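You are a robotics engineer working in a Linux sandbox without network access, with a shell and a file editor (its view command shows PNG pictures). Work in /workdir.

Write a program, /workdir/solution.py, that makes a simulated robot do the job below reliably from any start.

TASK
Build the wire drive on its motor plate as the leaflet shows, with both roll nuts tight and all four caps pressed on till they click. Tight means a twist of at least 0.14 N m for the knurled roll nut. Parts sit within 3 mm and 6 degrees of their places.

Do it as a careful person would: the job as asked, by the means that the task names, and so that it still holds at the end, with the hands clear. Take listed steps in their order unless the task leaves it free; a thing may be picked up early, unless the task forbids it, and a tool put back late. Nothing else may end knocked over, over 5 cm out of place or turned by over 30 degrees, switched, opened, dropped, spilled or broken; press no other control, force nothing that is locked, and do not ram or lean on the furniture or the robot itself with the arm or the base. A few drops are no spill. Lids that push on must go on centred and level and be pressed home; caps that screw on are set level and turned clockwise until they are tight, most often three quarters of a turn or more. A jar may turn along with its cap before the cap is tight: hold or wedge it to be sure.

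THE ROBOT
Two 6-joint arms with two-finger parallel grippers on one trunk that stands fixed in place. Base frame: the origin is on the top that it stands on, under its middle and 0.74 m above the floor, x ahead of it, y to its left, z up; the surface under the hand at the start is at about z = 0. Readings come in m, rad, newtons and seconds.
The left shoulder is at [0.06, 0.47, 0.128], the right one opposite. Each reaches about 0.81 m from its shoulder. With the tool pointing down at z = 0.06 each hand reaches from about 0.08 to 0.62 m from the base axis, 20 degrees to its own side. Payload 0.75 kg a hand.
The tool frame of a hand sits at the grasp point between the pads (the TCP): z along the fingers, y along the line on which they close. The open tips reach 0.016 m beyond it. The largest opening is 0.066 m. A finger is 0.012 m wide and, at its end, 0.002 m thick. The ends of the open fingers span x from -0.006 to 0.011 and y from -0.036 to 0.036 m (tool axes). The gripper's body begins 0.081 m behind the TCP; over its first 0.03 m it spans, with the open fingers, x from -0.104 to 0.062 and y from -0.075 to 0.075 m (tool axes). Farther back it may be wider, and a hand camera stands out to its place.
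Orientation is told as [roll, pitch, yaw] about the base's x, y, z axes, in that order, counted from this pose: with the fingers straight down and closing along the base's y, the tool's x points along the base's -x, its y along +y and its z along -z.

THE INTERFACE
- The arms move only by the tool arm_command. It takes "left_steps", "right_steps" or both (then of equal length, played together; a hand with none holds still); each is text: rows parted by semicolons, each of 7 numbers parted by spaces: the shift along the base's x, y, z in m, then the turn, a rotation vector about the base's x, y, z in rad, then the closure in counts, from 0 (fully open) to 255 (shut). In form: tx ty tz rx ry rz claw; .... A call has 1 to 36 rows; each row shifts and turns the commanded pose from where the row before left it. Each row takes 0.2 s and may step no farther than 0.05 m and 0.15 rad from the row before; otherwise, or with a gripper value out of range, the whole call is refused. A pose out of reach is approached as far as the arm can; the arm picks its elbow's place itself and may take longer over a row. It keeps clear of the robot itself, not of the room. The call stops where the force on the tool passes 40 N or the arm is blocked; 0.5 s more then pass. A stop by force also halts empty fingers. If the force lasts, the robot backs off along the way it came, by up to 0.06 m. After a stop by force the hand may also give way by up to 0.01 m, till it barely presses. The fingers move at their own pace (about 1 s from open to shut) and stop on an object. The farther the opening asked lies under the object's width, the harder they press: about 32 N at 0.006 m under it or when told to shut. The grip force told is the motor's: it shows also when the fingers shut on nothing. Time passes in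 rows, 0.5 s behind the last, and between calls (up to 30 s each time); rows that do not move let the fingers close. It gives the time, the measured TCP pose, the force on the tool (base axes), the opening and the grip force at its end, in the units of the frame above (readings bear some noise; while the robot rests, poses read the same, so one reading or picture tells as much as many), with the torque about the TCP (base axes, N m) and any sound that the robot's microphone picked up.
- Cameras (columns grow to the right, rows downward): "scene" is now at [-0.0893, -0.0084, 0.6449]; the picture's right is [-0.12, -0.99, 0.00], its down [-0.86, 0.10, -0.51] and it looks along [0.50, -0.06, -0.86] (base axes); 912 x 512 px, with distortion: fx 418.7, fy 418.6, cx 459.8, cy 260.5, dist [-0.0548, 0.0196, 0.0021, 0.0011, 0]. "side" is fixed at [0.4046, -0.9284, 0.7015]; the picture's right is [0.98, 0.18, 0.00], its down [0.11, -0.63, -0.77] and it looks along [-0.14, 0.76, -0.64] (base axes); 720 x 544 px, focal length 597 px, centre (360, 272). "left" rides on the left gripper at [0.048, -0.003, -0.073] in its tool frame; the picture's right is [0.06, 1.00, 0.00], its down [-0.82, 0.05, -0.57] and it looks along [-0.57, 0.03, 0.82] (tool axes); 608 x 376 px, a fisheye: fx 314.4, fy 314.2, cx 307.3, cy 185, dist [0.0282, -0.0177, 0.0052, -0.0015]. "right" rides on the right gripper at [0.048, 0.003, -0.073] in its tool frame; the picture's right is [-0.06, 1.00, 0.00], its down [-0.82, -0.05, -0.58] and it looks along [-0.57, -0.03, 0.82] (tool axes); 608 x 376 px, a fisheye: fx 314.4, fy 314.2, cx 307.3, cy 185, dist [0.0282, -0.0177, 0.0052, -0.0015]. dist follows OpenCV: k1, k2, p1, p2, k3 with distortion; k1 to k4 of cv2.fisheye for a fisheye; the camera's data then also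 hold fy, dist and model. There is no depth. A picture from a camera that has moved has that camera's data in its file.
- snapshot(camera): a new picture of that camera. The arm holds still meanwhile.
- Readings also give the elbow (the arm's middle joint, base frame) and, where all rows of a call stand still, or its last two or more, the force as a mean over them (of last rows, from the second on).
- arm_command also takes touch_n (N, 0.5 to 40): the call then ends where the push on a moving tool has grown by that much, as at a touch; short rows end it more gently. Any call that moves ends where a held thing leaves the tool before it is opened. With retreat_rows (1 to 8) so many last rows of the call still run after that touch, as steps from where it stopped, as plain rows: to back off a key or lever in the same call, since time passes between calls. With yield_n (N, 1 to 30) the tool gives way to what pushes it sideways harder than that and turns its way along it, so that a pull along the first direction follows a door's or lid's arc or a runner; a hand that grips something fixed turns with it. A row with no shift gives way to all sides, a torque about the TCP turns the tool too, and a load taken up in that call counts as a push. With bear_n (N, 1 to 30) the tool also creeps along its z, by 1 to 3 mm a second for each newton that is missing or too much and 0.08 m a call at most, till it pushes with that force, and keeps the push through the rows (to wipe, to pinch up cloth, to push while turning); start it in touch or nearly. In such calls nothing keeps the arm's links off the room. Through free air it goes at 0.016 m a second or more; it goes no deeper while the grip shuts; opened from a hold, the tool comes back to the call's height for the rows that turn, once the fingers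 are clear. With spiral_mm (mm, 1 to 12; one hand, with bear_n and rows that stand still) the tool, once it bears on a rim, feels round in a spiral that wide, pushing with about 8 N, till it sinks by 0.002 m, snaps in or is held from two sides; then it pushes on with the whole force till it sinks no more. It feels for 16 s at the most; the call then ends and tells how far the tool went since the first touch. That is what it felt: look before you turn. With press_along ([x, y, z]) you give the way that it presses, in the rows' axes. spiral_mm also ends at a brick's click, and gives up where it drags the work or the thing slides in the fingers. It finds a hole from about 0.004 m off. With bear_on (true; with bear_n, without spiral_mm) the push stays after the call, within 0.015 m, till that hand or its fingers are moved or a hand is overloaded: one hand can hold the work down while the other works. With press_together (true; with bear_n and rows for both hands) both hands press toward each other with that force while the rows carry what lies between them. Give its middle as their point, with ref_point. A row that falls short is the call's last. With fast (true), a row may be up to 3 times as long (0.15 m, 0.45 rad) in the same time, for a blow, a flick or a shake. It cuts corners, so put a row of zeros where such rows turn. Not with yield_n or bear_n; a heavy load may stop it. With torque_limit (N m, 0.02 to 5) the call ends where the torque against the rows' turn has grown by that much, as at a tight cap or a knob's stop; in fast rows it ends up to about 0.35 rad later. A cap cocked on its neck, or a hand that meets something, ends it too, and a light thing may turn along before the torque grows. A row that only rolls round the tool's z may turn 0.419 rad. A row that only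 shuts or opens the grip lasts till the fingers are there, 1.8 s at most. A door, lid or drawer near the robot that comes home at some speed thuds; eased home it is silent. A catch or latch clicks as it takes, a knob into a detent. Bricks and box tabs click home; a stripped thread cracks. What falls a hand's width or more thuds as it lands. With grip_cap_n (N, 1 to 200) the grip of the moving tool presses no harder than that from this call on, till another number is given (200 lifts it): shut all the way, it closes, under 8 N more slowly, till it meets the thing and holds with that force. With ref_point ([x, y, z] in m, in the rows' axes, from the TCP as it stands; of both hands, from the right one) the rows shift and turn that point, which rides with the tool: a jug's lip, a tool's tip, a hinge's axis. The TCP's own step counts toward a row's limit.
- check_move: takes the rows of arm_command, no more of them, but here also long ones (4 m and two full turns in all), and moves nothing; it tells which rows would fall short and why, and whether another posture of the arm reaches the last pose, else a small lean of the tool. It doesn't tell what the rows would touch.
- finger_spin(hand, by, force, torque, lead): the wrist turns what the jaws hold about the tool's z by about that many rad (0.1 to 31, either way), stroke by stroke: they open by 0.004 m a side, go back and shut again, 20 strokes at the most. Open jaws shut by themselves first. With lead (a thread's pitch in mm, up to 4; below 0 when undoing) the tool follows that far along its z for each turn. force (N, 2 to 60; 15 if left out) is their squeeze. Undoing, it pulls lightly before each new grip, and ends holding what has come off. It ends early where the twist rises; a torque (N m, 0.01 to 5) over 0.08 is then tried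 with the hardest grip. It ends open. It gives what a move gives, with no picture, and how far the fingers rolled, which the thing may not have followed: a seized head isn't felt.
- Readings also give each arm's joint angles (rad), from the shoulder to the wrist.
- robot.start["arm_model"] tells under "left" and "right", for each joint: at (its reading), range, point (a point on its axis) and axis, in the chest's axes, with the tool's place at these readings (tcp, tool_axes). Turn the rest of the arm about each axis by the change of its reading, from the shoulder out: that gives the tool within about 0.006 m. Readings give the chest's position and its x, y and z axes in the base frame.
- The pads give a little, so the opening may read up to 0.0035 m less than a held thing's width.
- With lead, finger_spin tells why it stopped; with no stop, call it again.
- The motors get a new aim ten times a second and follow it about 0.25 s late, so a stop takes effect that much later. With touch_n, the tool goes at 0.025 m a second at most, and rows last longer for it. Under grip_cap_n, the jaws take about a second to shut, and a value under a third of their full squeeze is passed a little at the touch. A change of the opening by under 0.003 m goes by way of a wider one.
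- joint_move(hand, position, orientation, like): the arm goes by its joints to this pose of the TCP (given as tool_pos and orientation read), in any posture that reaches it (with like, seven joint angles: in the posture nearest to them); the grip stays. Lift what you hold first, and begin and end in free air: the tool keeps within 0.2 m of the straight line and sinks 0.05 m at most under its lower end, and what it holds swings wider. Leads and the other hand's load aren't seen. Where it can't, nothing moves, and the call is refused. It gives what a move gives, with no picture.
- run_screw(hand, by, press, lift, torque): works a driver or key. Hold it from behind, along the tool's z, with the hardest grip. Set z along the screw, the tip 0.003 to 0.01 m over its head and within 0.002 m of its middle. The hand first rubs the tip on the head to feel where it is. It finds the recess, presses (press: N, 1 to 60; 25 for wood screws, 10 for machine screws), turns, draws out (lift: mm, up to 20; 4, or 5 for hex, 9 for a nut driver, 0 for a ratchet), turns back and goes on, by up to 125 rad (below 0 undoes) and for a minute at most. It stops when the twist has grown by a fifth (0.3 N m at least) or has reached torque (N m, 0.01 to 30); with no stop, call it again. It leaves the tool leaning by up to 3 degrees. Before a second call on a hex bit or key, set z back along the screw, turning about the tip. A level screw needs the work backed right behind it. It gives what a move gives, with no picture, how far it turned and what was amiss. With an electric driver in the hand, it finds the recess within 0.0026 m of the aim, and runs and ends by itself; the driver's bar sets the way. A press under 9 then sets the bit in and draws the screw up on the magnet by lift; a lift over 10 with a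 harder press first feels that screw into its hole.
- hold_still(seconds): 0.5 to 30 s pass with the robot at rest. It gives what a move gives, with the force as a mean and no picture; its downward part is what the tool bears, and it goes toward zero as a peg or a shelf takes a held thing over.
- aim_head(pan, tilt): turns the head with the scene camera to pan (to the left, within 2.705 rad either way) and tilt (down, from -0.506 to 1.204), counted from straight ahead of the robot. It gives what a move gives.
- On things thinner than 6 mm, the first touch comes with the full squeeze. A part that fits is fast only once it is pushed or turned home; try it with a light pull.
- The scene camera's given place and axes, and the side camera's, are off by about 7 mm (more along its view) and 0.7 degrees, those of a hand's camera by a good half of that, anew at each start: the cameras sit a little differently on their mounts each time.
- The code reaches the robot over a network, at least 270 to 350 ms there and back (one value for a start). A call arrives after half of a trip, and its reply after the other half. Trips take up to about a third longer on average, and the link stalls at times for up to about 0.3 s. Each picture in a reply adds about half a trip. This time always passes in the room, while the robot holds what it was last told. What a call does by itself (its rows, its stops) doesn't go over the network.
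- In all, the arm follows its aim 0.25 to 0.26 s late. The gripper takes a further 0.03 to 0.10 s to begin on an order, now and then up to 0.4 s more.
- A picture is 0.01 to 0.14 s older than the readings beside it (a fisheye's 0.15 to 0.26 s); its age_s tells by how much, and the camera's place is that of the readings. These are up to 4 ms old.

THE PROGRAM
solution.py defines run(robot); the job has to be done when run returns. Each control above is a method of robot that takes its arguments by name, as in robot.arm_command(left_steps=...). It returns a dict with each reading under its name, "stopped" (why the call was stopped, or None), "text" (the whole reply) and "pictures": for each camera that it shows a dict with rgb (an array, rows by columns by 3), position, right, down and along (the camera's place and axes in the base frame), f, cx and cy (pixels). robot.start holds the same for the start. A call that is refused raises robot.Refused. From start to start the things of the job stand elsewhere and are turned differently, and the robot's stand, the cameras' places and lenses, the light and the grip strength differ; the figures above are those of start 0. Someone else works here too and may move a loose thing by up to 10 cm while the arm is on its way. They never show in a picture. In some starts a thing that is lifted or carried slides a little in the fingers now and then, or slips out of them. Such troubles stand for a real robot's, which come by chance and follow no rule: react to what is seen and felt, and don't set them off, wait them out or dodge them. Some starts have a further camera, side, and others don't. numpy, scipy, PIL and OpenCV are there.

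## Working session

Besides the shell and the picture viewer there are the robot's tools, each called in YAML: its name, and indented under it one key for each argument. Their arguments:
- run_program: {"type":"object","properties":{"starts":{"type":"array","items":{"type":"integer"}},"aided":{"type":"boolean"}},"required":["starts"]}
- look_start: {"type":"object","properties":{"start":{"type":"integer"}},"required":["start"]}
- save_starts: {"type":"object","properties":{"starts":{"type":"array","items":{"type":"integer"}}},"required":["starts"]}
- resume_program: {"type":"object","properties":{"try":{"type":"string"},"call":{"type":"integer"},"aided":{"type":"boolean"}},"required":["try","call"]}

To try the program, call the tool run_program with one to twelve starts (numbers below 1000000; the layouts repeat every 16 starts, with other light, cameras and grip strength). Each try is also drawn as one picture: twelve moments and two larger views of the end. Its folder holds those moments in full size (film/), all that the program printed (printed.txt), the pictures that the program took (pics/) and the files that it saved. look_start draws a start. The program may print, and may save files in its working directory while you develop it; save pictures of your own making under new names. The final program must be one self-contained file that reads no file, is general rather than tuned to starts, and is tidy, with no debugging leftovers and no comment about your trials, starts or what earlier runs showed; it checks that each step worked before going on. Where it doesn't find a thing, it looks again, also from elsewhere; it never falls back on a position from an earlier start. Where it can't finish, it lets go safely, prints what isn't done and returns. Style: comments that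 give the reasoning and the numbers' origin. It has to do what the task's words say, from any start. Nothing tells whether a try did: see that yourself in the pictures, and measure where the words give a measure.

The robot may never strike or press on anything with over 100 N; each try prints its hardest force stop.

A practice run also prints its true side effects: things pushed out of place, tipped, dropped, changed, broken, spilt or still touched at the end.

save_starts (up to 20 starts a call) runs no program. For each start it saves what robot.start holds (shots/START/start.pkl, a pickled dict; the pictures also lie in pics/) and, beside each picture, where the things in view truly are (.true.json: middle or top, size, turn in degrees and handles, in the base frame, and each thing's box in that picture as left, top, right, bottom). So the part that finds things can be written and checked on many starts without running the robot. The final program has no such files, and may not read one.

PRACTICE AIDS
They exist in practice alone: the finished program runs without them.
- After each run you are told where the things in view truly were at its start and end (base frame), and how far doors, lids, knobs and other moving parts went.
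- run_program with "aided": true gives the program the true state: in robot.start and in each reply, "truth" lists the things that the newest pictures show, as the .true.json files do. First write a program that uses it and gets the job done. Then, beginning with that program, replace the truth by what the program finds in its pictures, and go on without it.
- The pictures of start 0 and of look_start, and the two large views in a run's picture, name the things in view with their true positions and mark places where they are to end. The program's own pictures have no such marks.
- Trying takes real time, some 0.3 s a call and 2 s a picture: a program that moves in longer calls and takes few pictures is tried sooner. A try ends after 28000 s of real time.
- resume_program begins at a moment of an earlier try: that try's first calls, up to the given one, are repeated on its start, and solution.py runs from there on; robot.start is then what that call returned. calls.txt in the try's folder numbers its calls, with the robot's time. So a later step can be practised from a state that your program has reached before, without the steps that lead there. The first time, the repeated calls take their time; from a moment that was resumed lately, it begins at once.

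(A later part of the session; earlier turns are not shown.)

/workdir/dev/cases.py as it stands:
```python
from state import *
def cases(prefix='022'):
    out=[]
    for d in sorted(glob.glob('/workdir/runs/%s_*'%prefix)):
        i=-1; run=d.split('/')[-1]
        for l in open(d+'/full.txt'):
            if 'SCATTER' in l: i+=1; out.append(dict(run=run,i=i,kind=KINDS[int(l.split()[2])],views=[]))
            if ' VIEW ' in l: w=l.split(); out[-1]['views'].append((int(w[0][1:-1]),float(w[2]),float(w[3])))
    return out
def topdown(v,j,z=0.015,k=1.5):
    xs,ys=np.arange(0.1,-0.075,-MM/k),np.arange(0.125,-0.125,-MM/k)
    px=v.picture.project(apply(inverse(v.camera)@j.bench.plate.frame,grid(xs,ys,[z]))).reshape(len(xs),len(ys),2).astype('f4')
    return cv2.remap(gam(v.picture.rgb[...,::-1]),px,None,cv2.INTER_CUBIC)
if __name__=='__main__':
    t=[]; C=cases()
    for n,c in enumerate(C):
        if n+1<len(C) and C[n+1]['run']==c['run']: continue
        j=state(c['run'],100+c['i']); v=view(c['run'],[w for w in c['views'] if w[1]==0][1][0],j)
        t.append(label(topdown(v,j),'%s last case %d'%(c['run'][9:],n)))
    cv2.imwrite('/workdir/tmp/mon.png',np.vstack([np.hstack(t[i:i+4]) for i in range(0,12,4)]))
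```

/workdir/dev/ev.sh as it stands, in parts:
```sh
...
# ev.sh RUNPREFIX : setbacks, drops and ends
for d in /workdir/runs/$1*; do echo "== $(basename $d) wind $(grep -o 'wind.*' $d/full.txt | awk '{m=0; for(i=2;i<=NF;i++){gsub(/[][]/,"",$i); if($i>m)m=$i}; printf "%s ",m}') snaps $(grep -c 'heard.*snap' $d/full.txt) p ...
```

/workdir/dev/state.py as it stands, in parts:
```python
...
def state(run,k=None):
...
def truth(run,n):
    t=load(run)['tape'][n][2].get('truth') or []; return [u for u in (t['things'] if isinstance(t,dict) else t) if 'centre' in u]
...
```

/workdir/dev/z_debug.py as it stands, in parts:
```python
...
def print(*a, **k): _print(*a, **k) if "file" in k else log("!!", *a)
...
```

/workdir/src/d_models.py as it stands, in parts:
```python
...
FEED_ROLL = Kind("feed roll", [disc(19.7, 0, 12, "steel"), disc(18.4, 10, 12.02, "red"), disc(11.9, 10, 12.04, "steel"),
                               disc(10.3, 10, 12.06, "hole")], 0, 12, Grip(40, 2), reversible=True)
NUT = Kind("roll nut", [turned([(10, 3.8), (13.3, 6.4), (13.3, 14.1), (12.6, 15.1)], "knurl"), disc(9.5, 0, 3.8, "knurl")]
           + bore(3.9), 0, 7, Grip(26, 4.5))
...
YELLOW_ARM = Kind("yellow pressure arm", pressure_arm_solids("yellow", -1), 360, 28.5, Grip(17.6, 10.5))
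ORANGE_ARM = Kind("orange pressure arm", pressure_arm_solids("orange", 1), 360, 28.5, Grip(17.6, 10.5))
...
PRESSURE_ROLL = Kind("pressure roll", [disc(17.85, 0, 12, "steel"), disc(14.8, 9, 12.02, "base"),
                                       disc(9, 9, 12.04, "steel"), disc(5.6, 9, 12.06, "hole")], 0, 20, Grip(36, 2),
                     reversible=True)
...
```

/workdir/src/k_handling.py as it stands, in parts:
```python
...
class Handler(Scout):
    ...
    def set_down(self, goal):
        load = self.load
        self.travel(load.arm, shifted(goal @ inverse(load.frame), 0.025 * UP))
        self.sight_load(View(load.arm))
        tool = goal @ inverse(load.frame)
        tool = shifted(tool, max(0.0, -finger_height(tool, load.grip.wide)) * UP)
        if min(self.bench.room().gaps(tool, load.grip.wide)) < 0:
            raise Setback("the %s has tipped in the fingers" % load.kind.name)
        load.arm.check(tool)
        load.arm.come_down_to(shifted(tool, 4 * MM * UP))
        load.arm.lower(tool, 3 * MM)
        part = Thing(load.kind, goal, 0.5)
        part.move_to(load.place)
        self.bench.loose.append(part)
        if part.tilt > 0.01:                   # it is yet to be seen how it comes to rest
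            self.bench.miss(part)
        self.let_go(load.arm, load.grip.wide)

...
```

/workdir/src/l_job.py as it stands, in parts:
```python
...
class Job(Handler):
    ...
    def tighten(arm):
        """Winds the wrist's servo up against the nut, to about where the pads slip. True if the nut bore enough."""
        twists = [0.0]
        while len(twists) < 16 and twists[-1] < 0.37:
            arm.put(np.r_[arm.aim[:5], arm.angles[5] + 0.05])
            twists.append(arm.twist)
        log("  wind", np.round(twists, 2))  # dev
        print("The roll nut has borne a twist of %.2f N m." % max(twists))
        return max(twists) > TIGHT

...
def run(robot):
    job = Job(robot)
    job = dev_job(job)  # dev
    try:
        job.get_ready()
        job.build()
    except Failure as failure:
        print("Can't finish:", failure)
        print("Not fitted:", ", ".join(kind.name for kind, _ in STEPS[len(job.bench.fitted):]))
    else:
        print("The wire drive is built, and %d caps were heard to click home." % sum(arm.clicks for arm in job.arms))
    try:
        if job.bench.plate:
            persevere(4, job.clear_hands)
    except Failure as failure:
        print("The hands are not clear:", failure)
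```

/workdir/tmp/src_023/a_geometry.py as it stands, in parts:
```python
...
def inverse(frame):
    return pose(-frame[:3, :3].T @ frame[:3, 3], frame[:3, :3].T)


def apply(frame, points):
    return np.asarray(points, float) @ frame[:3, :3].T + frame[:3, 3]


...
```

run_program:
  starts: [116,117,118,119,120,121,122,123,124,125,126,127]
  aided: true

```text
start 116: the program ran to its end; ended at 1805 s after 1178 calls; force stops 0; side effects: none; picture: runs/024_start116/film.png
truly, at the start (base frame, m): motor pinion middle [0.272, 0.421, 0.012], turned -21.0 degrees; inlet guide middle [0.203, 0.369, 0.015], turned -160.0 degrees; middle guide middle [0.384, -0.4, 0.015], turned -158.0 degrees; outlet guide middle [0.286, -0.516, 0.015], turned 173.0 degrees; drive gear middle [0.345, 0.216, 0.011], turned -131.0 degrees; grooved feed roll middle [0.131, 0.239, 0.006], turned 2.0 degrees; pressure arm middle [0.511, 0.246, 0.015], turned 6.0 degrees; smooth pressure roll middle [0.087, 0.054, 0.006], turned 72.0 degrees; spring tensioner middle [0.555, 0.338, 0.011], turned 164.0 degrees; drive gear middle [0.463, -0.012, 0.011], turned 153.0 degrees; grooved feed roll middle [0.189, -0.107, 0.006], turned 11.0 degrees; pressure arm middle [0.185, -0.361, 0.015], turned 111.0 degrees; smooth pressure roll middle [0.457, -0.219, 0.006], turned -19.0 degrees; spring tensioner middle [0.236, -0.235, 0.011], turned 44.0 degrees; knurled roll nut middle [0.453, 0.094, 0.008], turned -33.0 degrees; pivot cap middle [0.337, 0.313, 0.007], turned 171.0 degrees
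truly, at the end (base frame, m): motor pinion middle [0.291, -0.05, 0.084], turned 180.0 degrees; inlet guide middle [0.325, 0.032, 0.085], turned -90.0 degrees; middle guide middle [0.325, -0.05, 0.085], turned -90.0 degrees; outlet guide middle [0.325, -0.132, 0.085], turned 90.0 degrees; drive gear middle [0.305, -0.01, 0.083], turned -170.0 degrees; grooved feed roll middle [0.305, -0.01, 0.088], turned 17.0 degrees; pressure arm middle [0.365, 0.001, 0.087], turned -90.0 degrees; smooth pressure roll middle [0.345, -0.01, 0.088], turned 27.0 degrees; spring tensioner middle [0.39, 0.034, 0.087], turned -90.0 degrees; drive gear middle [0.305, -0.09, 0.083], turned -51.0 degrees; grooved feed roll middle [0.306, -0.09, 0.088], turned -16.0 degrees; pressure arm middle [0.364, -0.1, 0.087], turned -90.0 degrees; smooth pressure roll middle [0.344, -0.089, 0.088], turned -125.0 degrees; spring tensioner middle [0.39, -0.134, 0.087], turned -90.0 degrees; knurled roll nut middle [0.305, -0.01, 0.102], turned 125.0 degrees; pivot cap middle [0.385, -0.03, 0.101], turned 157.0 degrees
t=1804 real=2193 cpu=205

start 117: the program ran to its end; ended at 2005 s after 1255 calls; force stops 0; side effects: none; picture: runs/024_start117/film.png
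truly, at the start (base frame, m): motor pinion middle [0.364, 0.237, 0.012], turned 153.0 degrees; inlet guide middle [0.142, 0.192, 0.015], turned 76.0 degrees; middle guide middle [0.283, -0.455, 0.015], turned 89.0 degrees; outlet guide middle [-0.021, -0.306, 0.015], turned -48.0 degrees; drive gear middle [0.076, 0.118, 0.011], turned 173.0 degrees; grooved feed roll middle [0.215, 0.099, 0.006], turned 131.0 degrees; pressure arm middle [0.32, -0.105, 0.015], turned -93.0 degrees; smooth pressure roll middle [0.392, 0.164, 0.006], turned 137.0 degrees; spring tensioner middle [0.291, 0.327, 0.011], turned 152.0 degrees; drive gear middle [0.208, -0.392, 0.011], turned -157.0 degrees; grooved feed roll middle [-0.05, -0.202, 0.006], turned -40.0 degrees; pressure arm middle [0.319, -0.25, 0.015], turned 86.0 degrees; smooth pressure roll middle [0.435, -0.423, 0.006], turned -157.0 degrees; spring tensioner middle [0.181, -0.632, 0.011], turned -13.0 degrees; knurled roll nut middle [0.33, 0.08, 0.008], turned -11.0 degrees; pivot cap middle [0.189, 0.231, 0.007], turned -39.0 degrees
truly, at the end (base frame, m): motor pinion middle [0.141, -0.15, 0.084], turned 90.0 degrees; inlet guide middle [0.175, -0.068, 0.085], turned -90.0 degrees; middle guide middle [0.175, -0.15, 0.085], turned 90.0 degrees; outlet guide middle [0.175, -0.232, 0.085], turned 90.0 degrees; drive gear middle [0.155, -0.11, 0.083], turned 149.0 degrees; grooved feed roll middle [0.155, -0.11, 0.088], turned 148.0 degrees; pressure arm middle [0.214, -0.1, 0.087], turned -89.0 degrees; smooth pressure roll middle [0.194, -0.111, 0.088], turned 94.0 degrees; spring tensioner middle [0.24, -0.066, 0.087], turned -90.0 degrees; drive gear middle [0.155, -0.19, 0.083], turned -107.0 degrees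; grooved feed roll middle [0.155, -0.19, 0.088], turned -85.0 degrees; pressure arm middle [0.214, -0.2, 0.087], turned -90.0 degrees; smooth pressure roll middle [0.194, -0.189, 0.088], turned -172.0 degrees; spring tensioner middle [0.24, -0.235, 0.087], turned -90.0 degrees; knurled roll nut middle [0.155, -0.11, 0.102], turned 79.0 degrees; pivot cap middle [0.235, -0.13, 0.101], turned -55.0 degrees
t=2004 real=2370 cpu=232

start 118: the program ran to its end; ended at 2399 s after 1621 calls; force stops 0; side effects: none; picture: runs/024_start118/film.png
truly, at the start (base frame, m): motor pinion middle [0.381, 0.213, 0.012], turned 53.0 degrees; inlet guide middle [0.579, 0.295, 0.015], turned -165.0 degrees; middle guide middle [0.524, -0.428, 0.015], turned -29.0 degrees; outlet guide middle [0.21, -0.526, 0.015], turned -23.0 degrees; drive gear middle [0.399, 0.102, 0.011], turned -78.0 degrees; grooved feed roll middle [0.201, -0.008, 0.006], turned 109.0 degrees; pressure arm middle [0.078, 0.121, 0.015], turned 25.0 degrees; smooth pressure roll middle [0.275, 0.257, 0.006], turned -11.0 degrees; spring tensioner middle [0.463, 0.186, 0.011], turned 165.0 degrees; drive gear middle [0.184, -0.175, 0.011], turned 1.0 degrees; grooved feed roll middle [0.307, -0.51, 0.006], turned -136.0 degrees; pressure arm middle [0.323, -0.353, 0.015], turned 149.0 degrees; smooth pressure roll middle [0.446, -0.215, 0.006], turned -61.0 degrees; spring tensioner middle [0.427, -0.492, 0.011], turned 102.0 degrees; knurled roll nut middle [0.234, 0.161, 0.008], turned 91.0 degrees; pivot cap middle [0.471, -0.092, 0.007], turned -31.0 degrees
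truly, at the end (base frame, m): motor pinion middle [0.291, -0.15, 0.084], turned 3.0 degrees; inlet guide middle [0.325, -0.068, 0.085], turned -90.0 degrees; middle guide middle [0.325, -0.15, 0.085], turned -90.0 degrees; outlet guide middle [0.325, -0.232, 0.085], turned 90.0 degrees; drive gear middle [0.305, -0.11, 0.083], turned -128.0 degrees; grooved feed roll middle [0.305, -0.11, 0.088], turned -166.0 degrees; pressure arm middle [0.364, -0.099, 0.087], turned -90.0 degrees; smooth pressure roll middle [0.344, -0.11, 0.088], turned 80.0 degrees; spring tensioner middle [0.391, -0.066, 0.087], turned -90.0 degrees; drive gear middle [0.305, -0.19, 0.083], turned -25.0 degrees; grooved feed roll middle [0.305, -0.19, 0.088], turned -61.0 degrees; pressure arm middle [0.364, -0.2, 0.087], turned -91.0 degrees; smooth pressure roll middle [0.343, -0.189, 0.088], turned -61.0 degrees; spring tensioner middle [0.391, -0.235, 0.087], turned -90.0 degrees; knurled roll nut middle [0.305, -0.11, 0.102], turned 155.0 degrees; pivot cap middle [0.385, -0.13, 0.101], turned -151.0 degrees
t=2399 real=2755 cpu=286

start 119: the program ran to its end; ended at 2018 s after 1265 calls; force stops 0; side effects: none; picture: runs/024_start119/film.png
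truly, at the start (base frame, m): motor pinion middle [0.424, 0.003, 0.012], turned -142.0 degrees; inlet guide middle [0.077, 0.227, 0.015], turned -156.0 degrees; middle guide middle [0.31, -0.481, 0.015], turned -132.0 degrees; outlet guide middle [0.52, -0.488, 0.015], turned -43.0 degrees; drive gear middle [0.242, 0.105, 0.011], turned 60.0 degrees; grooved feed roll middle [0.233, 0.324, 0.006], turned -163.0 degrees; pressure arm middle [0.433, 0.162, 0.015], turned -146.0 degrees; smooth pressure roll middle [0.358, 0.27, 0.006], turned 108.0 degrees; spring tensioner middle [0.402, 0.407, 0.011], turned 29.0 degrees; drive gear middle [0.143, -0.171, 0.011], turned -169.0 degrees; grooved feed roll middle [0.416, -0.096, 0.006], turned 130.0 degrees; pressure arm middle [0.221, -0.526, 0.015], turned 53.0 degrees; smooth pressure roll middle [0.257, -0.369, 0.006], turned -169.0 degrees; spring tensioner middle [0.344, -0.375, 0.011], turned 77.0 degrees; knurled roll nut middle [0.466, 0.275, 0.008], turned -143.0 degrees; pivot cap middle [0.2, 0.224, 0.007], turned 85.0 degrees
truly, at the end (base frame, m): motor pinion middle [0.241, -0.1, 0.084], turned 0.0 degrees; inlet guide middle [0.275, -0.018, 0.085], turned -90.0 degrees; middle guide middle [0.275, -0.1, 0.085], turned -90.0 degrees; outlet guide middle [0.275, -0.182, 0.085], turned 90.0 degrees; drive gear middle [0.255, -0.06, 0.083], turned 66.0 degrees; grooved feed roll middle [0.255, -0.061, 0.088], turned -179.0 degrees; pressure arm middle [0.314, -0.05, 0.087], turned -89.0 degrees; smooth pressure roll middle [0.294, -0.061, 0.088], turned -57.0 degrees; spring tensioner middle [0.341, -0.016, 0.087], turned -90.0 degrees; drive gear middle [0.255, -0.14, 0.083], turned 169.0 degrees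; grooved feed roll middle [0.255, -0.14, 0.088], turned -173.0 degrees; pressure arm middle [0.315, -0.151, 0.087], turned -90.0 degrees; smooth pressure roll middle [0.295, -0.14, 0.088], turned 145.0 degrees; spring tensioner middle [0.341, -0.185, 0.087], turned -90.0 degrees; knurled roll nut middle [0.255, -0.06, 0.102], turned -120.0 degrees; pivot cap middle [0.335, -0.08, 0.101], turned 100.0 degrees
t=2018 real=2386 cpu=242

start 120: the program ran to its end; ended at 1883 s after 1184 calls; force stops 0; side effects: none; picture: runs/024_start120/film.png
truly, at the start (base frame, m): motor pinion middle [0.54, 0.227, 0.012], turned 83.0 degrees; inlet guide middle [0.303, 0.369, 0.015], turned -116.0 degrees; middle guide middle [0.469, -0.338, 0.015], turned -8.0 degrees; outlet guide middle [0.123, -0.312, 0.015], turned 70.0 degrees; drive gear middle [0.231, 0.129, 0.011], turned -89.0 degrees; grooved feed roll middle [0.305, 0.127, 0.006], turned 65.0 degrees; pressure arm middle [0.457, 0.127, 0.015], turned -84.0 degrees; smooth pressure roll middle [0.478, 0.362, 0.006], turned 138.0 degrees; spring tensioner middle [0.356, 0.235, 0.011], turned 103.0 degrees; drive gear middle [0.205, -0.32, 0.011], turned -144.0 degrees; grooved feed roll middle [0.287, -0.222, 0.006], turned 14.0 degrees; pressure arm middle [0.557, -0.389, 0.015], turned -122.0 degrees; smooth pressure roll middle [0.473, -0.421, 0.006], turned -7.0 degrees; spring tensioner middle [0.436, -0.564, 0.011], turned -10.0 degrees; knurled roll nut middle [0.28, 0.281, 0.008], turned 6.0 degrees; pivot cap middle [0.477, 0.199, 0.007], turned -30.0 degrees
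truly, at the end (base frame, m): motor pinion middle [0.291, -0.05, 0.084], turned 90.0 degrees; inlet guide middle [0.325, 0.032, 0.085], turned -89.0 degrees; middle guide middle [0.325, -0.05, 0.085], turned 90.0 degrees; outlet guide middle [0.325, -0.132, 0.085], turned 90.0 degrees; drive gear middle [0.305, -0.01, 0.083], turned -87.0 degrees; grooved feed roll middle [0.305, -0.011, 0.088], turned 94.0 degrees; pressure arm middle [0.364, 0.0, 0.087], turned -90.0 degrees; smooth pressure roll middle [0.344, -0.011, 0.088], turned -56.0 degrees; spring tensioner middle [0.39, 0.034, 0.087], turned -90.0 degrees; drive gear middle [0.305, -0.09, 0.083], turned -107.0 degrees; grooved feed roll middle [0.305, -0.09, 0.088], turned -1.0 degrees; pressure arm middle [0.365, -0.101, 0.087], turned -90.0 degrees; smooth pressure roll middle [0.345, -0.09, 0.088], turned -36.0 degrees; spring tensioner middle [0.39, -0.134, 0.087], turned -90.0 degrees; knurled roll nut middle [0.305, -0.01, 0.102], turned 91.0 degrees; pivot cap middle [0.385, -0.03, 0.101], turned -47.0 degrees
t=1883 real=2267 cpu=227

start 121: the program ran to its end; ended at 2215 s after 1413 calls; force stops 0; side effects: none; picture: runs/024_start121/film.png
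truly, at the start (base frame, m): motor pinion middle [0.08, 0.121, 0.012], turned -144.0 degrees; inlet guide middle [0.186, 0.185, 0.015], turned 137.0 degrees; middle guide middle [0.389, -0.481, 0.015], turned -84.0 degrees; outlet guide middle [0.467, -0.434, 0.015], turned -69.0 degrees; drive gear middle [0.204, 0.259, 0.011], turned -116.0 degrees; grooved feed roll middle [0.37, 0.044, 0.006], turned -167.0 degrees; pressure arm middle [0.566, 0.17, 0.015], turned -80.0 degrees; smooth pressure roll middle [0.455, 0.094, 0.006], turned -97.0 degrees; spring tensioner middle [0.457, 0.295, 0.011], turned -117.0 degrees; drive gear middle [0.462, -0.093, 0.011], turned -81.0 degrees; grooved feed roll middle [0.464, -0.535, 0.006], turned -172.0 degrees; pressure arm middle [0.166, -0.282, 0.015], turned 97.0 degrees; smooth pressure roll middle [0.32, -0.338, 0.006], turned -139.0 degrees; spring tensioner middle [0.396, -0.359, 0.011], turned -173.0 degrees; knurled roll nut middle [0.252, -0.012, 0.008], turned -130.0 degrees; pivot cap middle [0.348, 0.206, 0.007], turned 130.0 degrees
truly, at the end (base frame, m): motor pinion middle [0.291, -0.15, 0.084], turned 180.0 degrees; inlet guide middle [0.325, -0.068, 0.085], turned -90.0 degrees; middle guide middle [0.325, -0.15, 0.085], turned 90.0 degrees; outlet guide middle [0.325, -0.232, 0.085], turned 90.0 degrees; drive gear middle [0.305, -0.11, 0.083], turned -156.0 degrees; grooved feed roll middle [0.305, -0.11, 0.088], turned 133.0 degrees; pressure arm middle [0.365, -0.099, 0.087], turned -90.0 degrees; smooth pressure roll middle [0.345, -0.109, 0.088], turned 172.0 degrees; spring tensioner middle [0.391, -0.066, 0.087], turned -90.0 degrees; drive gear middle [0.305, -0.19, 0.083], turned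 129.0 degrees; grooved feed roll middle [0.305, -0.19, 0.088], turned -96.0 degrees; pressure arm middle [0.364, -0.2, 0.087], turned -90.0 degrees; smooth pressure roll middle [0.345, -0.19, 0.088], turned 176.0 degrees; spring tensioner middle [0.39, -0.235, 0.087], turned -90.0 degrees; knurled roll nut middle [0.305, -0.11, 0.102], turned -79.0 degrees; pivot cap middle [0.385, -0.13, 0.101], turned 79.0 degrees
t=2215 real=2616 cpu=290

start 122: the program ran to its end; ended at 1954 s after 1281 calls; force stops 0; side effects: none; picture: runs/024_start122/film.png
truly, at the start (base frame, m): motor pinion middle [0.32, 0.283, 0.012], turned -104.0 degrees; inlet guide middle [0.27, 0.076, 0.015], turned -149.0 degrees; middle guide middle [0.354, -0.47, 0.015], turned -91.0 degrees; outlet guide middle [0.559, -0.377, 0.015], turned -15.0 degrees; drive gear middle [0.356, 0.141, 0.011], turned 169.0 degrees; grooved feed roll middle [0.178, 0.251, 0.006], turned 45.0 degrees; pressure arm middle [0.408, 0.257, 0.015], turned 161.0 degrees; smooth pressure roll middle [0.197, 0.064, 0.006], turned 86.0 degrees; spring tensioner middle [0.243, 0.406, 0.011], turned 93.0 degrees; drive gear middle [0.431, -0.398, 0.011], turned 94.0 degrees; grooved feed roll middle [0.313, -0.308, 0.006], turned -130.0 degrees; pressure arm middle [0.239, -0.565, 0.015], turned -103.0 degrees; smooth pressure roll middle [0.31, -0.432, 0.006], turned 92.0 degrees; spring tensioner middle [0.345, -0.538, 0.011], turned 133.0 degrees; knurled roll nut middle [0.415, -0.012, 0.008], turned 131.0 degrees; pivot cap middle [0.254, 0.336, 0.007], turned 68.0 degrees
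truly, at the end (base frame, m): motor pinion middle [0.241, -0.1, 0.084], turned -180.0 degrees; inlet guide middle [0.275, -0.018, 0.085], turned -90.0 degrees; middle guide middle [0.275, -0.1, 0.085], turned -90.0 degrees; outlet guide middle [0.275, -0.182, 0.085], turned 90.0 degrees; drive gear middle [0.255, -0.06, 0.083], turned 149.0 degrees; grooved feed roll middle [0.255, -0.061, 0.088], turned -138.0 degrees; pressure arm middle [0.315, -0.049, 0.087], turned -90.0 degrees; smooth pressure roll middle [0.295, -0.06, 0.088], turned -10.0 degrees; spring tensioner middle [0.34, -0.016, 0.087], turned -90.0 degrees; drive gear middle [0.255, -0.14, 0.083], turned 170.0 degrees; grooved feed roll middle [0.255, -0.14, 0.088], turned -100.0 degrees; pressure arm middle [0.315, -0.151, 0.087], turned -90.0 degrees; smooth pressure roll middle [0.295, -0.14, 0.088], turned 60.0 degrees; spring tensioner middle [0.341, -0.185, 0.087], turned -90.0 degrees; knurled roll nut middle [0.255, -0.06, 0.102], turned 124.0 degrees; pivot cap middle [0.335, -0.08, 0.101], turned 47.0 degrees
t=1954 real=2329 cpu=228

start 123: the program ran to its end; ended at 2012 s after 1239 calls; force stops 0; side effects: none; picture: runs/024_start123/film.png
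truly, at the start (base frame, m): motor pinion middle [0.52, 0.223, 0.012], turned 132.0 degrees; inlet guide middle [0.325, 0.345, 0.015], turned -20.0 degrees; middle guide middle [0.412, -0.299, 0.015], turned -10.0 degrees; outlet guide middle [0.23, -0.414, 0.015], turned 147.0 degrees; drive gear middle [0.177, 0.305, 0.011], turned -4.0 degrees; grooved feed roll middle [0.404, 0.33, 0.006], turned 107.0 degrees; pressure arm middle [0.416, 0.246, 0.015], turned -94.0 degrees; smooth pressure roll middle [0.481, -0.187, 0.006], turned -68.0 degrees; spring tensioner middle [0.457, 0.13, 0.011], turned -166.0 degrees; drive gear middle [0.448, -0.375, 0.011], turned 86.0 degrees; grooved feed roll middle [0.097, -0.29, 0.006], turned 23.0 degrees; pressure arm middle [0.19, -0.038, 0.015], turned 101.0 degrees; smooth pressure roll middle [0.279, -0.284, 0.006], turned -114.0 degrees; spring tensioner middle [0.571, -0.521, 0.011], turned 12.0 degrees; knurled roll nut middle [0.291, 0.258, 0.008], turned 72.0 degrees; pivot cap middle [0.355, 0.143, 0.007], turned -13.0 degrees
truly, at the end (base frame, m): motor pinion middle [0.291, -0.05, 0.084], turned 180.0 degrees; inlet guide middle [0.325, 0.031, 0.085], turned -90.0 degrees; middle guide middle [0.325, -0.05, 0.085], turned 90.0 degrees; outlet guide middle [0.325, -0.132, 0.085], turned 90.0 degrees; drive gear middle [0.305, -0.01, 0.083], turned -18.0 degrees; grooved feed roll middle [0.305, -0.011, 0.088], turned 110.0 degrees; pressure arm middle [0.364, 0.0, 0.087], turned -90.0 degrees; smooth pressure roll middle [0.344, -0.01, 0.088], turned 162.0 degrees; spring tensioner middle [0.391, 0.033, 0.087], turned -90.0 degrees; drive gear middle [0.305, -0.09, 0.083], turned 129.0 degrees; grooved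 feed roll middle [0.305, -0.09, 0.088], turned 13.0 degrees; pressure arm middle [0.365, -0.101, 0.087], turned -90.0 degrees; smooth pressure roll middle [0.344, -0.09, 0.088], turned -173.0 degrees; spring tensioner middle [0.391, -0.135, 0.087], turned -90.0 degrees; knurled roll nut middle [0.305, -0.01, 0.102], turned 153.0 degrees; pivot cap middle [0.385, -0.03, 0.101], turned -16.0 degrees
t=2011 real=2415 cpu=260

start 124: the program ran to its end; ended at 2453 s after 1462 calls; force stops 0; side effects: none; picture: runs/024_start124/film.png
truly, at the start (base frame, m): motor pinion middle [0.358, 0.392, 0.012], turned 29.0 degrees; inlet guide middle [0.176, 0.349, 0.015], turned 164.0 degrees; middle guide middle [0.292, -0.44, 0.015], turned -167.0 degrees; outlet guide middle [0.38, -0.534, 0.015], turned 114.0 degrees; drive gear middle [0.146, -0.027, 0.011], turned -85.0 degrees; grooved feed roll middle [0.259, 0.045, 0.006], turned 177.0 degrees; pressure arm middle [0.436, 0.127, 0.015], turned 81.0 degrees; smooth pressure roll middle [0.406, -0.012, 0.006], turned 157.0 degrees; spring tensioner middle [0.31, 0.202, 0.011], turned -171.0 degrees; drive gear middle [0.297, -0.368, 0.011], turned -174.0 degrees; grooved feed roll middle [0.528, -0.521, 0.006], turned 23.0 degrees; pressure arm middle [0.39, -0.347, 0.015], turned -85.0 degrees; smooth pressure roll middle [0.38, -0.474, 0.006], turned 47.0 degrees; spring tensioner middle [0.223, -0.498, 0.011], turned -120.0 degrees; knurled roll nut middle [0.365, 0.129, 0.008], turned 154.0 degrees; pivot cap middle [0.382, 0.052, 0.007], turned -159.0 degrees
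truly, at the end (base frame, m): motor pinion middle [0.241, -0.15, 0.084], turned 1.0 degrees; inlet guide middle [0.275, -0.068, 0.085], turned -90.0 degrees; middle guide middle [0.275, -0.15, 0.085], turned -90.0 degrees; outlet guide middle [0.275, -0.232, 0.085], turned 90.0 degrees; drive gear middle [0.255, -0.11, 0.083], turned -100.0 degrees; grooved feed roll middle [0.255, -0.11, 0.088], turned 93.0 degrees; pressure arm middle [0.315, -0.099, 0.087], turned -91.0 degrees; smooth pressure roll middle [0.295, -0.11, 0.088], turned -24.0 degrees; spring tensioner middle [0.341, -0.067, 0.087], turned -90.0 degrees; drive gear middle [0.255, -0.19, 0.083], turned -135.0 degrees; grooved feed roll middle [0.255, -0.189, 0.088], turned 83.0 degrees; pressure arm middle [0.315, -0.201, 0.087], turned -90.0 degrees; smooth pressure roll middle [0.295, -0.19, 0.088], turned 31.0 degrees; spring tensioner middle [0.34, -0.235, 0.087], turned -90.0 degrees; knurled roll nut middle [0.255, -0.11, 0.102], turned -123.0 degrees; pivot cap middle [0.335, -0.13, 0.101], turned -149.0 degrees
t=2452 real=2911 cpu=359

start 125: the program ran to its end; ended at 2414 s after 1490 calls; force stops 0; side effects: none; picture: runs/024_start125/film.png
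truly, at the start (base frame, m): motor pinion middle [0.294, 0.311, 0.012], turned 101.0 degrees; inlet guide middle [0.291, 0.355, 0.015], turned -176.0 degrees; middle guide middle [0.374, -0.134, 0.015], turned 118.0 degrees; outlet guide middle [0.587, -0.395, 0.015], turned 29.0 degrees; drive gear middle [0.189, 0.195, 0.011], turned 38.0 degrees; grooved feed roll middle [0.416, 0.297, 0.006], turned 19.0 degrees; pressure arm middle [0.578, 0.32, 0.015], turned -175.0 degrees; smooth pressure roll middle [0.419, 0.214, 0.006], turned -77.0 degrees; spring tensioner middle [0.329, 0.417, 0.011], turned -4.0 degrees; drive gear middle [0.111, -0.202, 0.011], turned 7.0 degrees; grooved feed roll middle [0.201, -0.187, 0.006], turned 154.0 degrees; pressure arm middle [0.408, -0.311, 0.015], turned -77.0 degrees; smooth pressure roll middle [0.219, -0.414, 0.006], turned -89.0 degrees; spring tensioner middle [0.355, -0.481, 0.011], turned -111.0 degrees; knurled roll nut middle [0.17, 0.352, 0.008], turned 36.0 degrees; pivot cap middle [0.386, 0.372, 0.007], turned -54.0 degrees
truly, at the end (base frame, m): motor pinion middle [0.241, 0.0, 0.084], turned 90.0 degrees; inlet guide middle [0.275, 0.082, 0.085], turned -90.0 degrees; middle guide middle [0.275, 0.0, 0.085], turned 90.0 degrees; outlet guide middle [0.275, -0.082, 0.085], turned 90.0 degrees; drive gear middle [0.255, 0.04, 0.083], turned 38.0 degrees; grooved feed roll middle [0.255, 0.039, 0.088], turned -40.0 degrees; pressure arm middle [0.315, 0.05, 0.087], turned -90.0 degrees; smooth pressure roll middle [0.294, 0.04, 0.088], turned 14.0 degrees; spring tensioner middle [0.34, 0.084, 0.087], turned -90.0 degrees; drive gear middle [0.255, -0.04, 0.083], turned -11.0 degrees; grooved feed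 roll middle [0.256, -0.04, 0.088], turned 85.0 degrees; pressure arm middle [0.314, -0.05, 0.087], turned -91.0 degrees; smooth pressure roll middle [0.294, -0.039, 0.088], turned -119.0 degrees; spring tensioner middle [0.34, -0.085, 0.087], turned -90.0 degrees; knurled roll nut middle [0.255, 0.04, 0.102], turned 117.0 degrees; pivot cap middle [0.335, 0.02, 0.101], turned -89.0 degrees
t=2414 real=2871 cpu=337

start 126: the program ran to its end; ended at 2249 s after 1477 calls; force stops 0; side effects: none; picture: runs/024_start126/film.png
truly, at the start (base frame, m): motor pinion middle [0.157, 0.247, 0.012], turned 18.0 degrees; inlet guide middle [0.305, 0.352, 0.015], turned -86.0 degrees; middle guide middle [0.201, -0.301, 0.015], turned 100.0 degrees; outlet guide middle [0.122, -0.18, 0.015], turned 15.0 degrees; drive gear middle [0.21, 0.102, 0.011], turned -59.0 degrees; grooved feed roll middle [0.57, 0.249, 0.006], turned -55.0 degrees; pressure arm middle [0.416, 0.139, 0.015], turned 59.0 degrees; smooth pressure roll middle [0.385, 0.239, 0.006], turned 106.0 degrees; spring tensioner middle [0.449, 0.298, 0.011], turned -88.0 degrees; drive gear middle [0.458, -0.088, 0.011], turned -180.0 degrees; grooved feed roll middle [0.318, -0.292, 0.006], turned 2.0 degrees; pressure arm middle [0.203, -0.174, 0.015], turned -178.0 degrees; smooth pressure roll middle [0.652, -0.369, 0.006], turned -179.0 degrees; spring tensioner middle [0.324, -0.495, 0.011], turned 2.0 degrees; knurled roll nut middle [0.192, 0.317, 0.008], turned -53.0 degrees; pivot cap middle [0.425, 0.369, 0.007], turned -168.0 degrees
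truly, at the end (base frame, m): motor pinion middle [0.291, -0.05, 0.084], turned 1.0 degrees; inlet guide middle [0.325, 0.032, 0.085], turned -89.0 degrees; middle guide middle [0.325, -0.05, 0.085], turned -90.0 degrees; outlet guide middle [0.325, -0.132, 0.085], turned 90.0 degrees; drive gear middle [0.305, -0.01, 0.083], turned -73.0 degrees; grooved feed roll middle [0.305, -0.01, 0.088], turned -176.0 degrees; pressure arm middle [0.364, 0.0, 0.087], turned -89.0 degrees; smooth pressure roll middle [0.344, -0.011, 0.088], turned 120.0 degrees; spring tensioner middle [0.39, 0.034, 0.087], turned -90.0 degrees; drive gear middle [0.305, -0.09, 0.083], turned 74.0 degrees; grooved feed roll middle [0.305, -0.089, 0.088], turned 134.0 degrees; pressure arm middle [0.364, -0.1, 0.087], turned -90.0 degrees; smooth pressure roll middle [0.344, -0.09, 0.088], turned -1.0 degrees; spring tensioner middle [0.39, -0.135, 0.087], turned -90.0 degrees; knurled roll nut middle [0.305, -0.01, 0.102], turned 35.0 degrees; pivot cap middle [0.385, -0.03, 0.101], turned 164.0 degrees
t=2248 real=2638 cpu=299

start 127: the program ran to its end; ended at 1805 s after 1170 calls; force stops 0; side effects: none; picture: runs/024_start127/film.png
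truly, at the start (base frame, m): motor pinion middle [0.413, 0.401, 0.012], turned 167.0 degrees; inlet guide middle [0.562, 0.317, 0.015], turned -31.0 degrees; middle guide middle [0.497, -0.25, 0.015], turned -2.0 degrees; outlet guide middle [0.517, -0.334, 0.015], turned -15.0 degrees; drive gear middle [0.279, 0.445, 0.011], turned 119.0 degrees; grooved feed roll middle [0.553, 0.473, 0.006], turned 158.0 degrees; pressure arm middle [0.314, 0.236, 0.015], turned -37.0 degrees; smooth pressure roll middle [0.311, 0.322, 0.006], turned -94.0 degrees; spring tensioner middle [0.448, 0.503, 0.011], turned 129.0 degrees; drive gear middle [0.23, -0.242, 0.011], turned -16.0 degrees; grooved feed roll middle [0.111, -0.068, 0.006], turned -122.0 degrees; pressure arm middle [0.399, -0.388, 0.015], turned 157.0 degrees; smooth pressure roll middle [0.108, -0.3, 0.006], turned -177.0 degrees; spring tensioner middle [0.323, -0.168, 0.011], turned 133.0 degrees; knurled roll nut middle [0.431, 0.234, 0.008], turned -151.0 degrees; pivot cap middle [0.225, 0.343, 0.007], turned 154.0 degrees
truly, at the end (base frame, m): motor pinion middle [0.291, 0.05, 0.084], turned 90.0 degrees; inlet guide middle [0.325, 0.132, 0.085], turned -90.0 degrees; middle guide middle [0.325, 0.05, 0.085], turned 91.0 degrees; outlet guide middle [0.325, -0.032, 0.085], turned 90.0 degrees; drive gear middle [0.305, 0.09, 0.083], turned 65.0 degrees; grooved feed roll middle [0.305, 0.089, 0.088], turned 97.0 degrees; pressure arm middle [0.364, 0.1, 0.087], turned -90.0 degrees; smooth pressure roll middle [0.344, 0.089, 0.088], turned -49.0 degrees; spring tensioner middle [0.39, 0.134, 0.087], turned -90.0 degrees; drive gear middle [0.305, 0.01, 0.083], turned -24.0 degrees; grooved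 feed roll middle [0.305, 0.009, 0.088], turned -78.0 degrees; pressure arm middle [0.364, -0.001, 0.087], turned -90.0 degrees; smooth pressure roll middle [0.344, 0.01, 0.088], turned -89.0 degrees; spring tensioner middle [0.391, -0.034, 0.087], turned -90.0 degrees; knurled roll nut middle [0.305, 0.09, 0.102], turned -29.0 degrees; pivot cap middle [0.385, 0.07, 0.101], turned 156.0 degrees
t=1805 real=2198 cpu=221
```

```bash
cd /workdir && for d in runs/024_*; do echo "== ${d#*start}"; grep -E '!!|DROP|TILT|gone' $d/full.txt | sed 's/Setback: the //; s/The roll nut has borne a twist of/tw/; s/; the commanded.*//; s/The wire drive is built, and/OK/; s/ caps were.*//; s/ !! / /; s/ in the fingers//; s/ N m.//' | cut -c1-110 | tr '\n' ';'; echo; done
```

```text
== 116
[490] tw 0.36;[661] tw 0.41;[982] right arm would come too near the robot's body;[986] right arm would come too near the robot's body;[998] right arm stopped: out of reach;[1176] OK 4;
== 117
[513] tw 0.39;[729] tw 0.35;[1253] OK 4;
== 118
[415] feed roll has tipped;[465] feed roll has tipped;[527] feed roll is stuck 4 mm over its seat;[545] feed roll has tipped;[797] tw 0.36;[1017] tw 0.35;[1619] OK 4;
== 119
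[539] tw 0.38;[763] tw 0.36;[1263] OK 4;
== 120
[503] tw 0.38;[673] tw 0.46;[1182] OK 4;
== 121
[146] motor pinion is not between the fingers;[152] motor pinion lies otherwise than it seemed;[247] left arm stopped: stopped in row 9 (left hand): the held thing left the tool;[249]    DROP from [0.198 0.127 0.093] drive gear;[573] tw 0.36;[759] tw 0.34;[1411] OK 4;
== 122
[309] feed roll has tipped;[542] tw 0.36;[744] tw 0.37;[1279] OK 4;
== 123
[132] motor pinion lies otherwise than it seemed;[529] tw 0.44;[544] roll nut is not between the fingers;[724] tw 0.34;[1237] OK 4;
== 124
[636] tw 0.42;[840] tw 0.38;[965] right arm stopped: stopped in row 9 (right hand): the held thing left the tool;[967]    DROP from [ 0.394 -0.263  0.168] yellow pressure arm;[970] found yellow pressure arm [ 0.462 -0.328] 0.61 cut TILT 90 [];[970] ## yellow pressure arm [ 0.462 -0.328] TILT 90 -> 5 right cost 6.2 lean 50 [ 0.347 -0.377] t=1730 real=2;[1460] OK 4;
== 125
[361] feed roll has tipped;[414] feed roll has tipped;[771] tw 0.44;[947] tw 0.36;[1488] OK 4;
== 126
[192] drive gear lies otherwise than it seemed;[195] gone drive gear [0.218 0.103];[195] drive gear lies otherwise than it seemed;[291] feed roll is stuck 5 mm over its seat;[309] feed roll has tipped;[375] feed roll has tipped;[408] right arm stopped: stopped in row 7 (right hand): the held thing left the tool;[410]    DROP from [ 0.169 -0.067  0.096] feed roll;[464] feed roll has tipped;[750] tw 0.37;[943] tw 0.33;[1083] right arm stopped: stopped (right hand): the held thing left the tool;[1085]    DROP from [ 0.232 -0.195  0.049] yellow pressure arm;[1475] OK 4;
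== 127
[242] feed roll is not between the fingers;[471] tw 0.37;[635] tw 0.38;[1168] OK 4;
```

```bash
cd /workdir && cat dev/lg.sh; dev/lg.sh 024_start118 365 548 'see plate|at grip|see feed|gripped' 130 | sed 's/  */ /g'
```

```text
#!/bin/bash
# lg.sh RUN from to [exclude-regex]
awk -F'[][]' -v a=$2 -v b=$3 '$2>=a && $2<=b' /workdir/runs/$1/full.txt | grep -v -E "${4:-see plate}|every row" | sed 's/; the commanded pose is now the measured one//; s/  */ /g' | cut -c1-${5:-190}
[365] see held feed roll 0.75 0.77 148 
[365] over [-0.33 0.37 0.3 ] learnt [-0.1 0. -0.1] bias [-0.3 0.2 0.2]
[368] see held feed roll 0.74 0.77 148 
[368] over [0.37 0.24 0.21] learnt [ 0. -0.1 0. ] bias [-0.1 0. -0.1]
[371] see held feed roll 0.74 0.77 148 
[371] over [ 0.37 -0.69 0.4 ] learnt [0. 0. 0.] bias [-0.3 -0.1 -0.2]
[374] lower [16.5 11.8 11.9 11.3] [ 2.8 5.1 14.9]
[377] see held feed roll 0.72 0.75 148 
[377] over [-0.07 0.27 -0.58] learnt [ 0. 0. -0.] bias [-0.5 0.2 -0.3]
[379] lower [15.9 12. 12.1] [ 2.2 4.1 12. ]
[382] see held feed roll 0.75 0.78 148 
[382] over [-0.58 -0.25 -0.7 ] learnt [-0. 0. -0.] bias [-0.4 0. 0.1]
[385] see held feed roll 0.75 0.78 148 
[385] over [-0.17 -0.11 -0.15] learnt [-0. -0.1 -0. ] bias [0.1 0.2 0.7]
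[388] lower [16.5 12.6 11.7 11.1] [ 1.5 3.8 14. ]
[391] see held feed roll 0.66 0.74 148 
[391] true held [-0. 0. 1.] tilt 3
[391] over [0.82 0.51 1.04] learnt [-0. 0.1 0.1] bias [0.1 0.3 0.7]
[394] see held feed roll 0.68 0.75 148 
[394] over [-0.28 -0.13 -0.41] learnt [-0. -0.1 -0. ] bias [-0.6 -0.1 -0.1]
[397] see held feed roll 0.69 0.76 148 
[397] true held [-1. -0. 0.] tilt 3
[397] over [0.29 0.43 0.61] learnt [0.1 0. 0.1] bias [-0.4 -0.1 0.1]
[400] see held feed roll 0.69 0.76 148 
[400] over [-0.63 -0.11 0.13] learnt [0.1 0.1 0.1] bias [-0.5 -0.3 -0.1]
[403] lower [15.9 12.4 11. 11.4] [ 2. 5.2 14.6]
[406] see held feed roll 0.60 0.77 148 
[406] moved in hand 18 [-0.1 0. 0.2 0. 4. -0. ]
[406] true held [-0. 0. 0.] tilt 4
[406] over [-0.04 -0.88 0.26] learnt [-0.2 -0.4 0.2] bias [-0.2 -0.2 -0.2]
[409] see held feed roll 0.75 0.76 148 
[409] over [0.02 0.82 0.02] learnt [-0. 0.1 0.1] bias [-0.3 0.2 -0.2]
[412] see held feed roll 0.74 0.74 148 
[412] over [0.46 0.38 0.05] learnt [ 0. -0. -0.1] bias [-0.4 -0.2 -0.2]
[415] see held feed roll 0.74 0.74 148 
[415] over [-0.62 0. -0.2 ] learnt [0. 0. 0.] bias [-0.6 -0.5 -0.3]
[415] !! Setback: the feed roll has tipped in the fingers
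[419] see held feed roll 0.67 0.69 152 
[422] see held feed roll 0.68 0.70 158 
[428] lower [ 4.2 0.6 -1.2 -1.1] [-0.5 -0.8 13.8]
[432] ## feed roll [ 0.142 -0.104] right cost 2.5 lean 0 final t=689 real=1050 cpu=137
[445] see held feed roll 0.72 159 
[445] moved in hand 6 [-0.4 0. -0. -0. 0. -0. ]
[450] see held feed roll 0.72 0.73 149 
[454] see held feed roll 0.82 0.82 143 
[454] over [ 0.03 -0.13 -0.13] learnt [-0. -0.1 0. ] bias [0. 0. 0.]
[456] lower [16.2 12.2 11.9] [ 1.1 1.9 11.1]
[459] see held feed roll 0.59 0.82 147 
[459] moved in hand 41 [-0.1 -0. 0. -0. 6. 0. ]
[459] true held [ 0. -0. -1.] tilt 6
[459] over [-0.81 -0.46 0.35] learnt [-0.6 0.2 -0. ] bias [-0. 0. 0.1]
[462] see held feed roll 0.76 0.76 147 
[462] over [0.08 0.41 0.01] learnt [ 0. -0. 0.] bias [ 0.2 0.5 -0.2]
[465] see held feed roll 0.75 0.75 147 
[465] over [ 0.27 0.12 -0.05] learnt [-0. 0. -0.] bias [ 0.1 0.3 -0.2]
[465] !! Setback: the feed roll has tipped in the fingers
[469] see held feed roll 0.72 0.73 154 
[472] see held feed roll 0.63 0.70 160 
[477] lower [ 4.8 0.4 -0.2] [-0.3 -0.1 16. ]
[481] ## feed roll [ 0.14 -0.103] right cost 2.6 lean 0 final t=753 real=1134 cpu=145
[494] see held feed roll 0.73 159 
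[494] moved in hand 12 [-0.7 0. -0. 0. 0. 0. ]
[499] see held feed roll 0.72 0.72 150 
[503] see held feed roll 0.78 0.78 143 
[503] over [-0.5 -0.55 0.12] learnt [-0.1 -0. 0.1] bias [0. 0. 0.]
[506] see held feed roll 0.78 0.78 143 
[506] over [ 0.46 -0.53 -0.27] learnt [ 0.1 -0.1 -0.2] bias [ 0.3 0.4 -0. ]
[509] see held feed roll 0.78 0.77 143 
[509] over [ 0.14 0.47 -0.73] learnt [-0.1 0. 0. ] bias [0.1 0.7 0. ]
[512] see held feed roll 0.76 0.77 143 
[512] over [0.17 0.21 1.2 ] learnt [ 0.1 -0. 0.1] bias [-0. 0.5 0.4]
[516] lower [17.2 12.1 11.8 10. 8.6] [ 2.3 5.7 14. ]
[520] lower [4.4 4.4] [ 1.2 1.3 10.2]
[526] see seated feed roll 0.59 147 [ 0.7 0.4 4.6 -13.9 23.4 0. ]
[526] TRUE [0.305, -0.109, 0.094] [0.083, 0.105] yaw -171.0 tilt 13 off [-1. 1. 1.]
[527] see seated feed roll 0.59 146 [ 0.7 0.4 4.4 -14.5 20.9 -0. ]
[527] TRUE [0.305, -0.109, 0.094] [0.083, 0.105] yaw -171.0 tilt 13 off [-1. 1. 1.]
[527] !! Setback: the feed roll is stuck 4 mm over its seat
[527] ## feed roll [ 0.306 -0.11 ] right cost 3.6 lean 0 final t=808 real=1218 cpu=154
[540] see held feed roll 0.46 143 
[540] moved in hand 1 [ 0.2 -0. -0. 0. 0. -0. ]
[545] see held feed roll 0.47 0.70 148 
[545] moved in hand 151 [-0.3 0.1 0.4 0.1 11.1 -0. ]
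[545] true held [-1. -0. 0.] tilt 12
[545] !! Setback: the feed roll has tipped in the fingers
```

```bash
cd /workdir/dev
cat > t_c1.py <<'E'
from cases import *
NAME={FEED_ROLL:'grooved feed roll',NUT:'knurled roll nut',YELLOW_ARM:'pressure arm',ORANGE_ARM:'pressure arm',PRESSURE_ROLL:'smooth pressure roll'}
def case_truth(c,j):
    known=[p.middle for p in j.bench.loose]+[apply(j.bench.plate.frame@s,k.shape.centre) for k,s in j.bench.fitted]
    for n,_,_ in c['views'][::-1]:
        for t in truth(c['run'],n):
            if t['name']==NAME.get(c['kind'],c['kind'].name) and min(np.linalg.norm(t['centre']-k) for k in known)>0.008:
                return apply(inverse(j.bench.plate.frame),t['centre']),t['tilt']
if __name__=='__main__':
  for i,c in enumerate(cases()):
    j=state(c['run'],100+c['i']); t=case_truth(c,j); print(i,c['run'][9:],len(j.bench.fitted),c['kind'].name,len(c['views']),t and (np.round(t[0]*1000),t[1]))
E
python3 t_c1.py
```

```text
0 64 0 motor pinion 12 (array([-20.,  12.,  17.]), 113)
1 64 0 outlet guide 12 (array([ -35., -228.,  -52.]), 16)
2 64 0 roll cap 12 None
3 65 1 drive gear 12 (array([-43., -80.,  12.]), 0)
4 65 1 roll nut 12 None
5 65 1 spring tensioner 12 (array([138., 162., -58.]), 90)
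6 66 2 drive gear 12 (array([ 1., 91., 21.]), 0)
7 66 2 inlet guide 12 (array([ 81., -37.,   7.]), 90)
8 66 2 yellow pressure arm 12 (array([24., 11., 22.]), 15)
9 67 3 feed roll 12 (array([-47.,  89.,   7.]), 0)
10 67 3 pivot cap 12 None
11 67 3 middle guide 12 (array([-21., -80.,  16.]), 0)
12 68 4 feed roll 12 (array([ 26., -18.,  12.]), 14)
13 68 4 pressure roll 12 (array([-7.,  6., 22.]), 30)
14 68 4 orange pressure arm 12 (array([-54., 275., -57.]), 90)
15 69 5 roll nut 12 (array([  8., -22.,  15.]), 140)
16 69 5 outlet guide 12 (array([-34.,  87.,   9.]), 82)
17 69 5 pivot cap 12 (array([  5., 382., -62.]), 0)
18 70 7 outlet guide 12 (array([ 25., -86.,  10.]), 103)
19 70 7 middle guide 12 (array([ 47.,  65., -57.]), 90)
20 71 10 yellow pressure arm 12 (array([ 11., 195., -41.]), 91)
21 71 10 pressure roll 12 (array([-10., -12.,  42.]), 18)
22 71 10 roll cap 12 None
23 72 12 pivot cap 12 (array([151., 226., -62.]), 180)
24 72 12 pressure roll 12 (array([-45.,  77.,  13.]), 21)
25 73 14 pressure roll 12 (array([-29.,  83.,  13.]), 22)
26 73 14 roll cap 12 None
27 73 14 spring tensioner 12 (array([11., 31., 33.]), 47)
28 74 16 roll cap 12 None
29 74 16 roll cap 12 None
30 74 16 spring tensioner 12 (array([15., 71., 25.]), 52)
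31 75 6 roll nut 12 (array([ -8., -11.,  18.]), 0)
32 75 6 orange pressure arm 12 (array([164.,  10., -54.]), 0)
33 75 6 pivot cap 12 (array([53., 54.,  8.]), 180)
```

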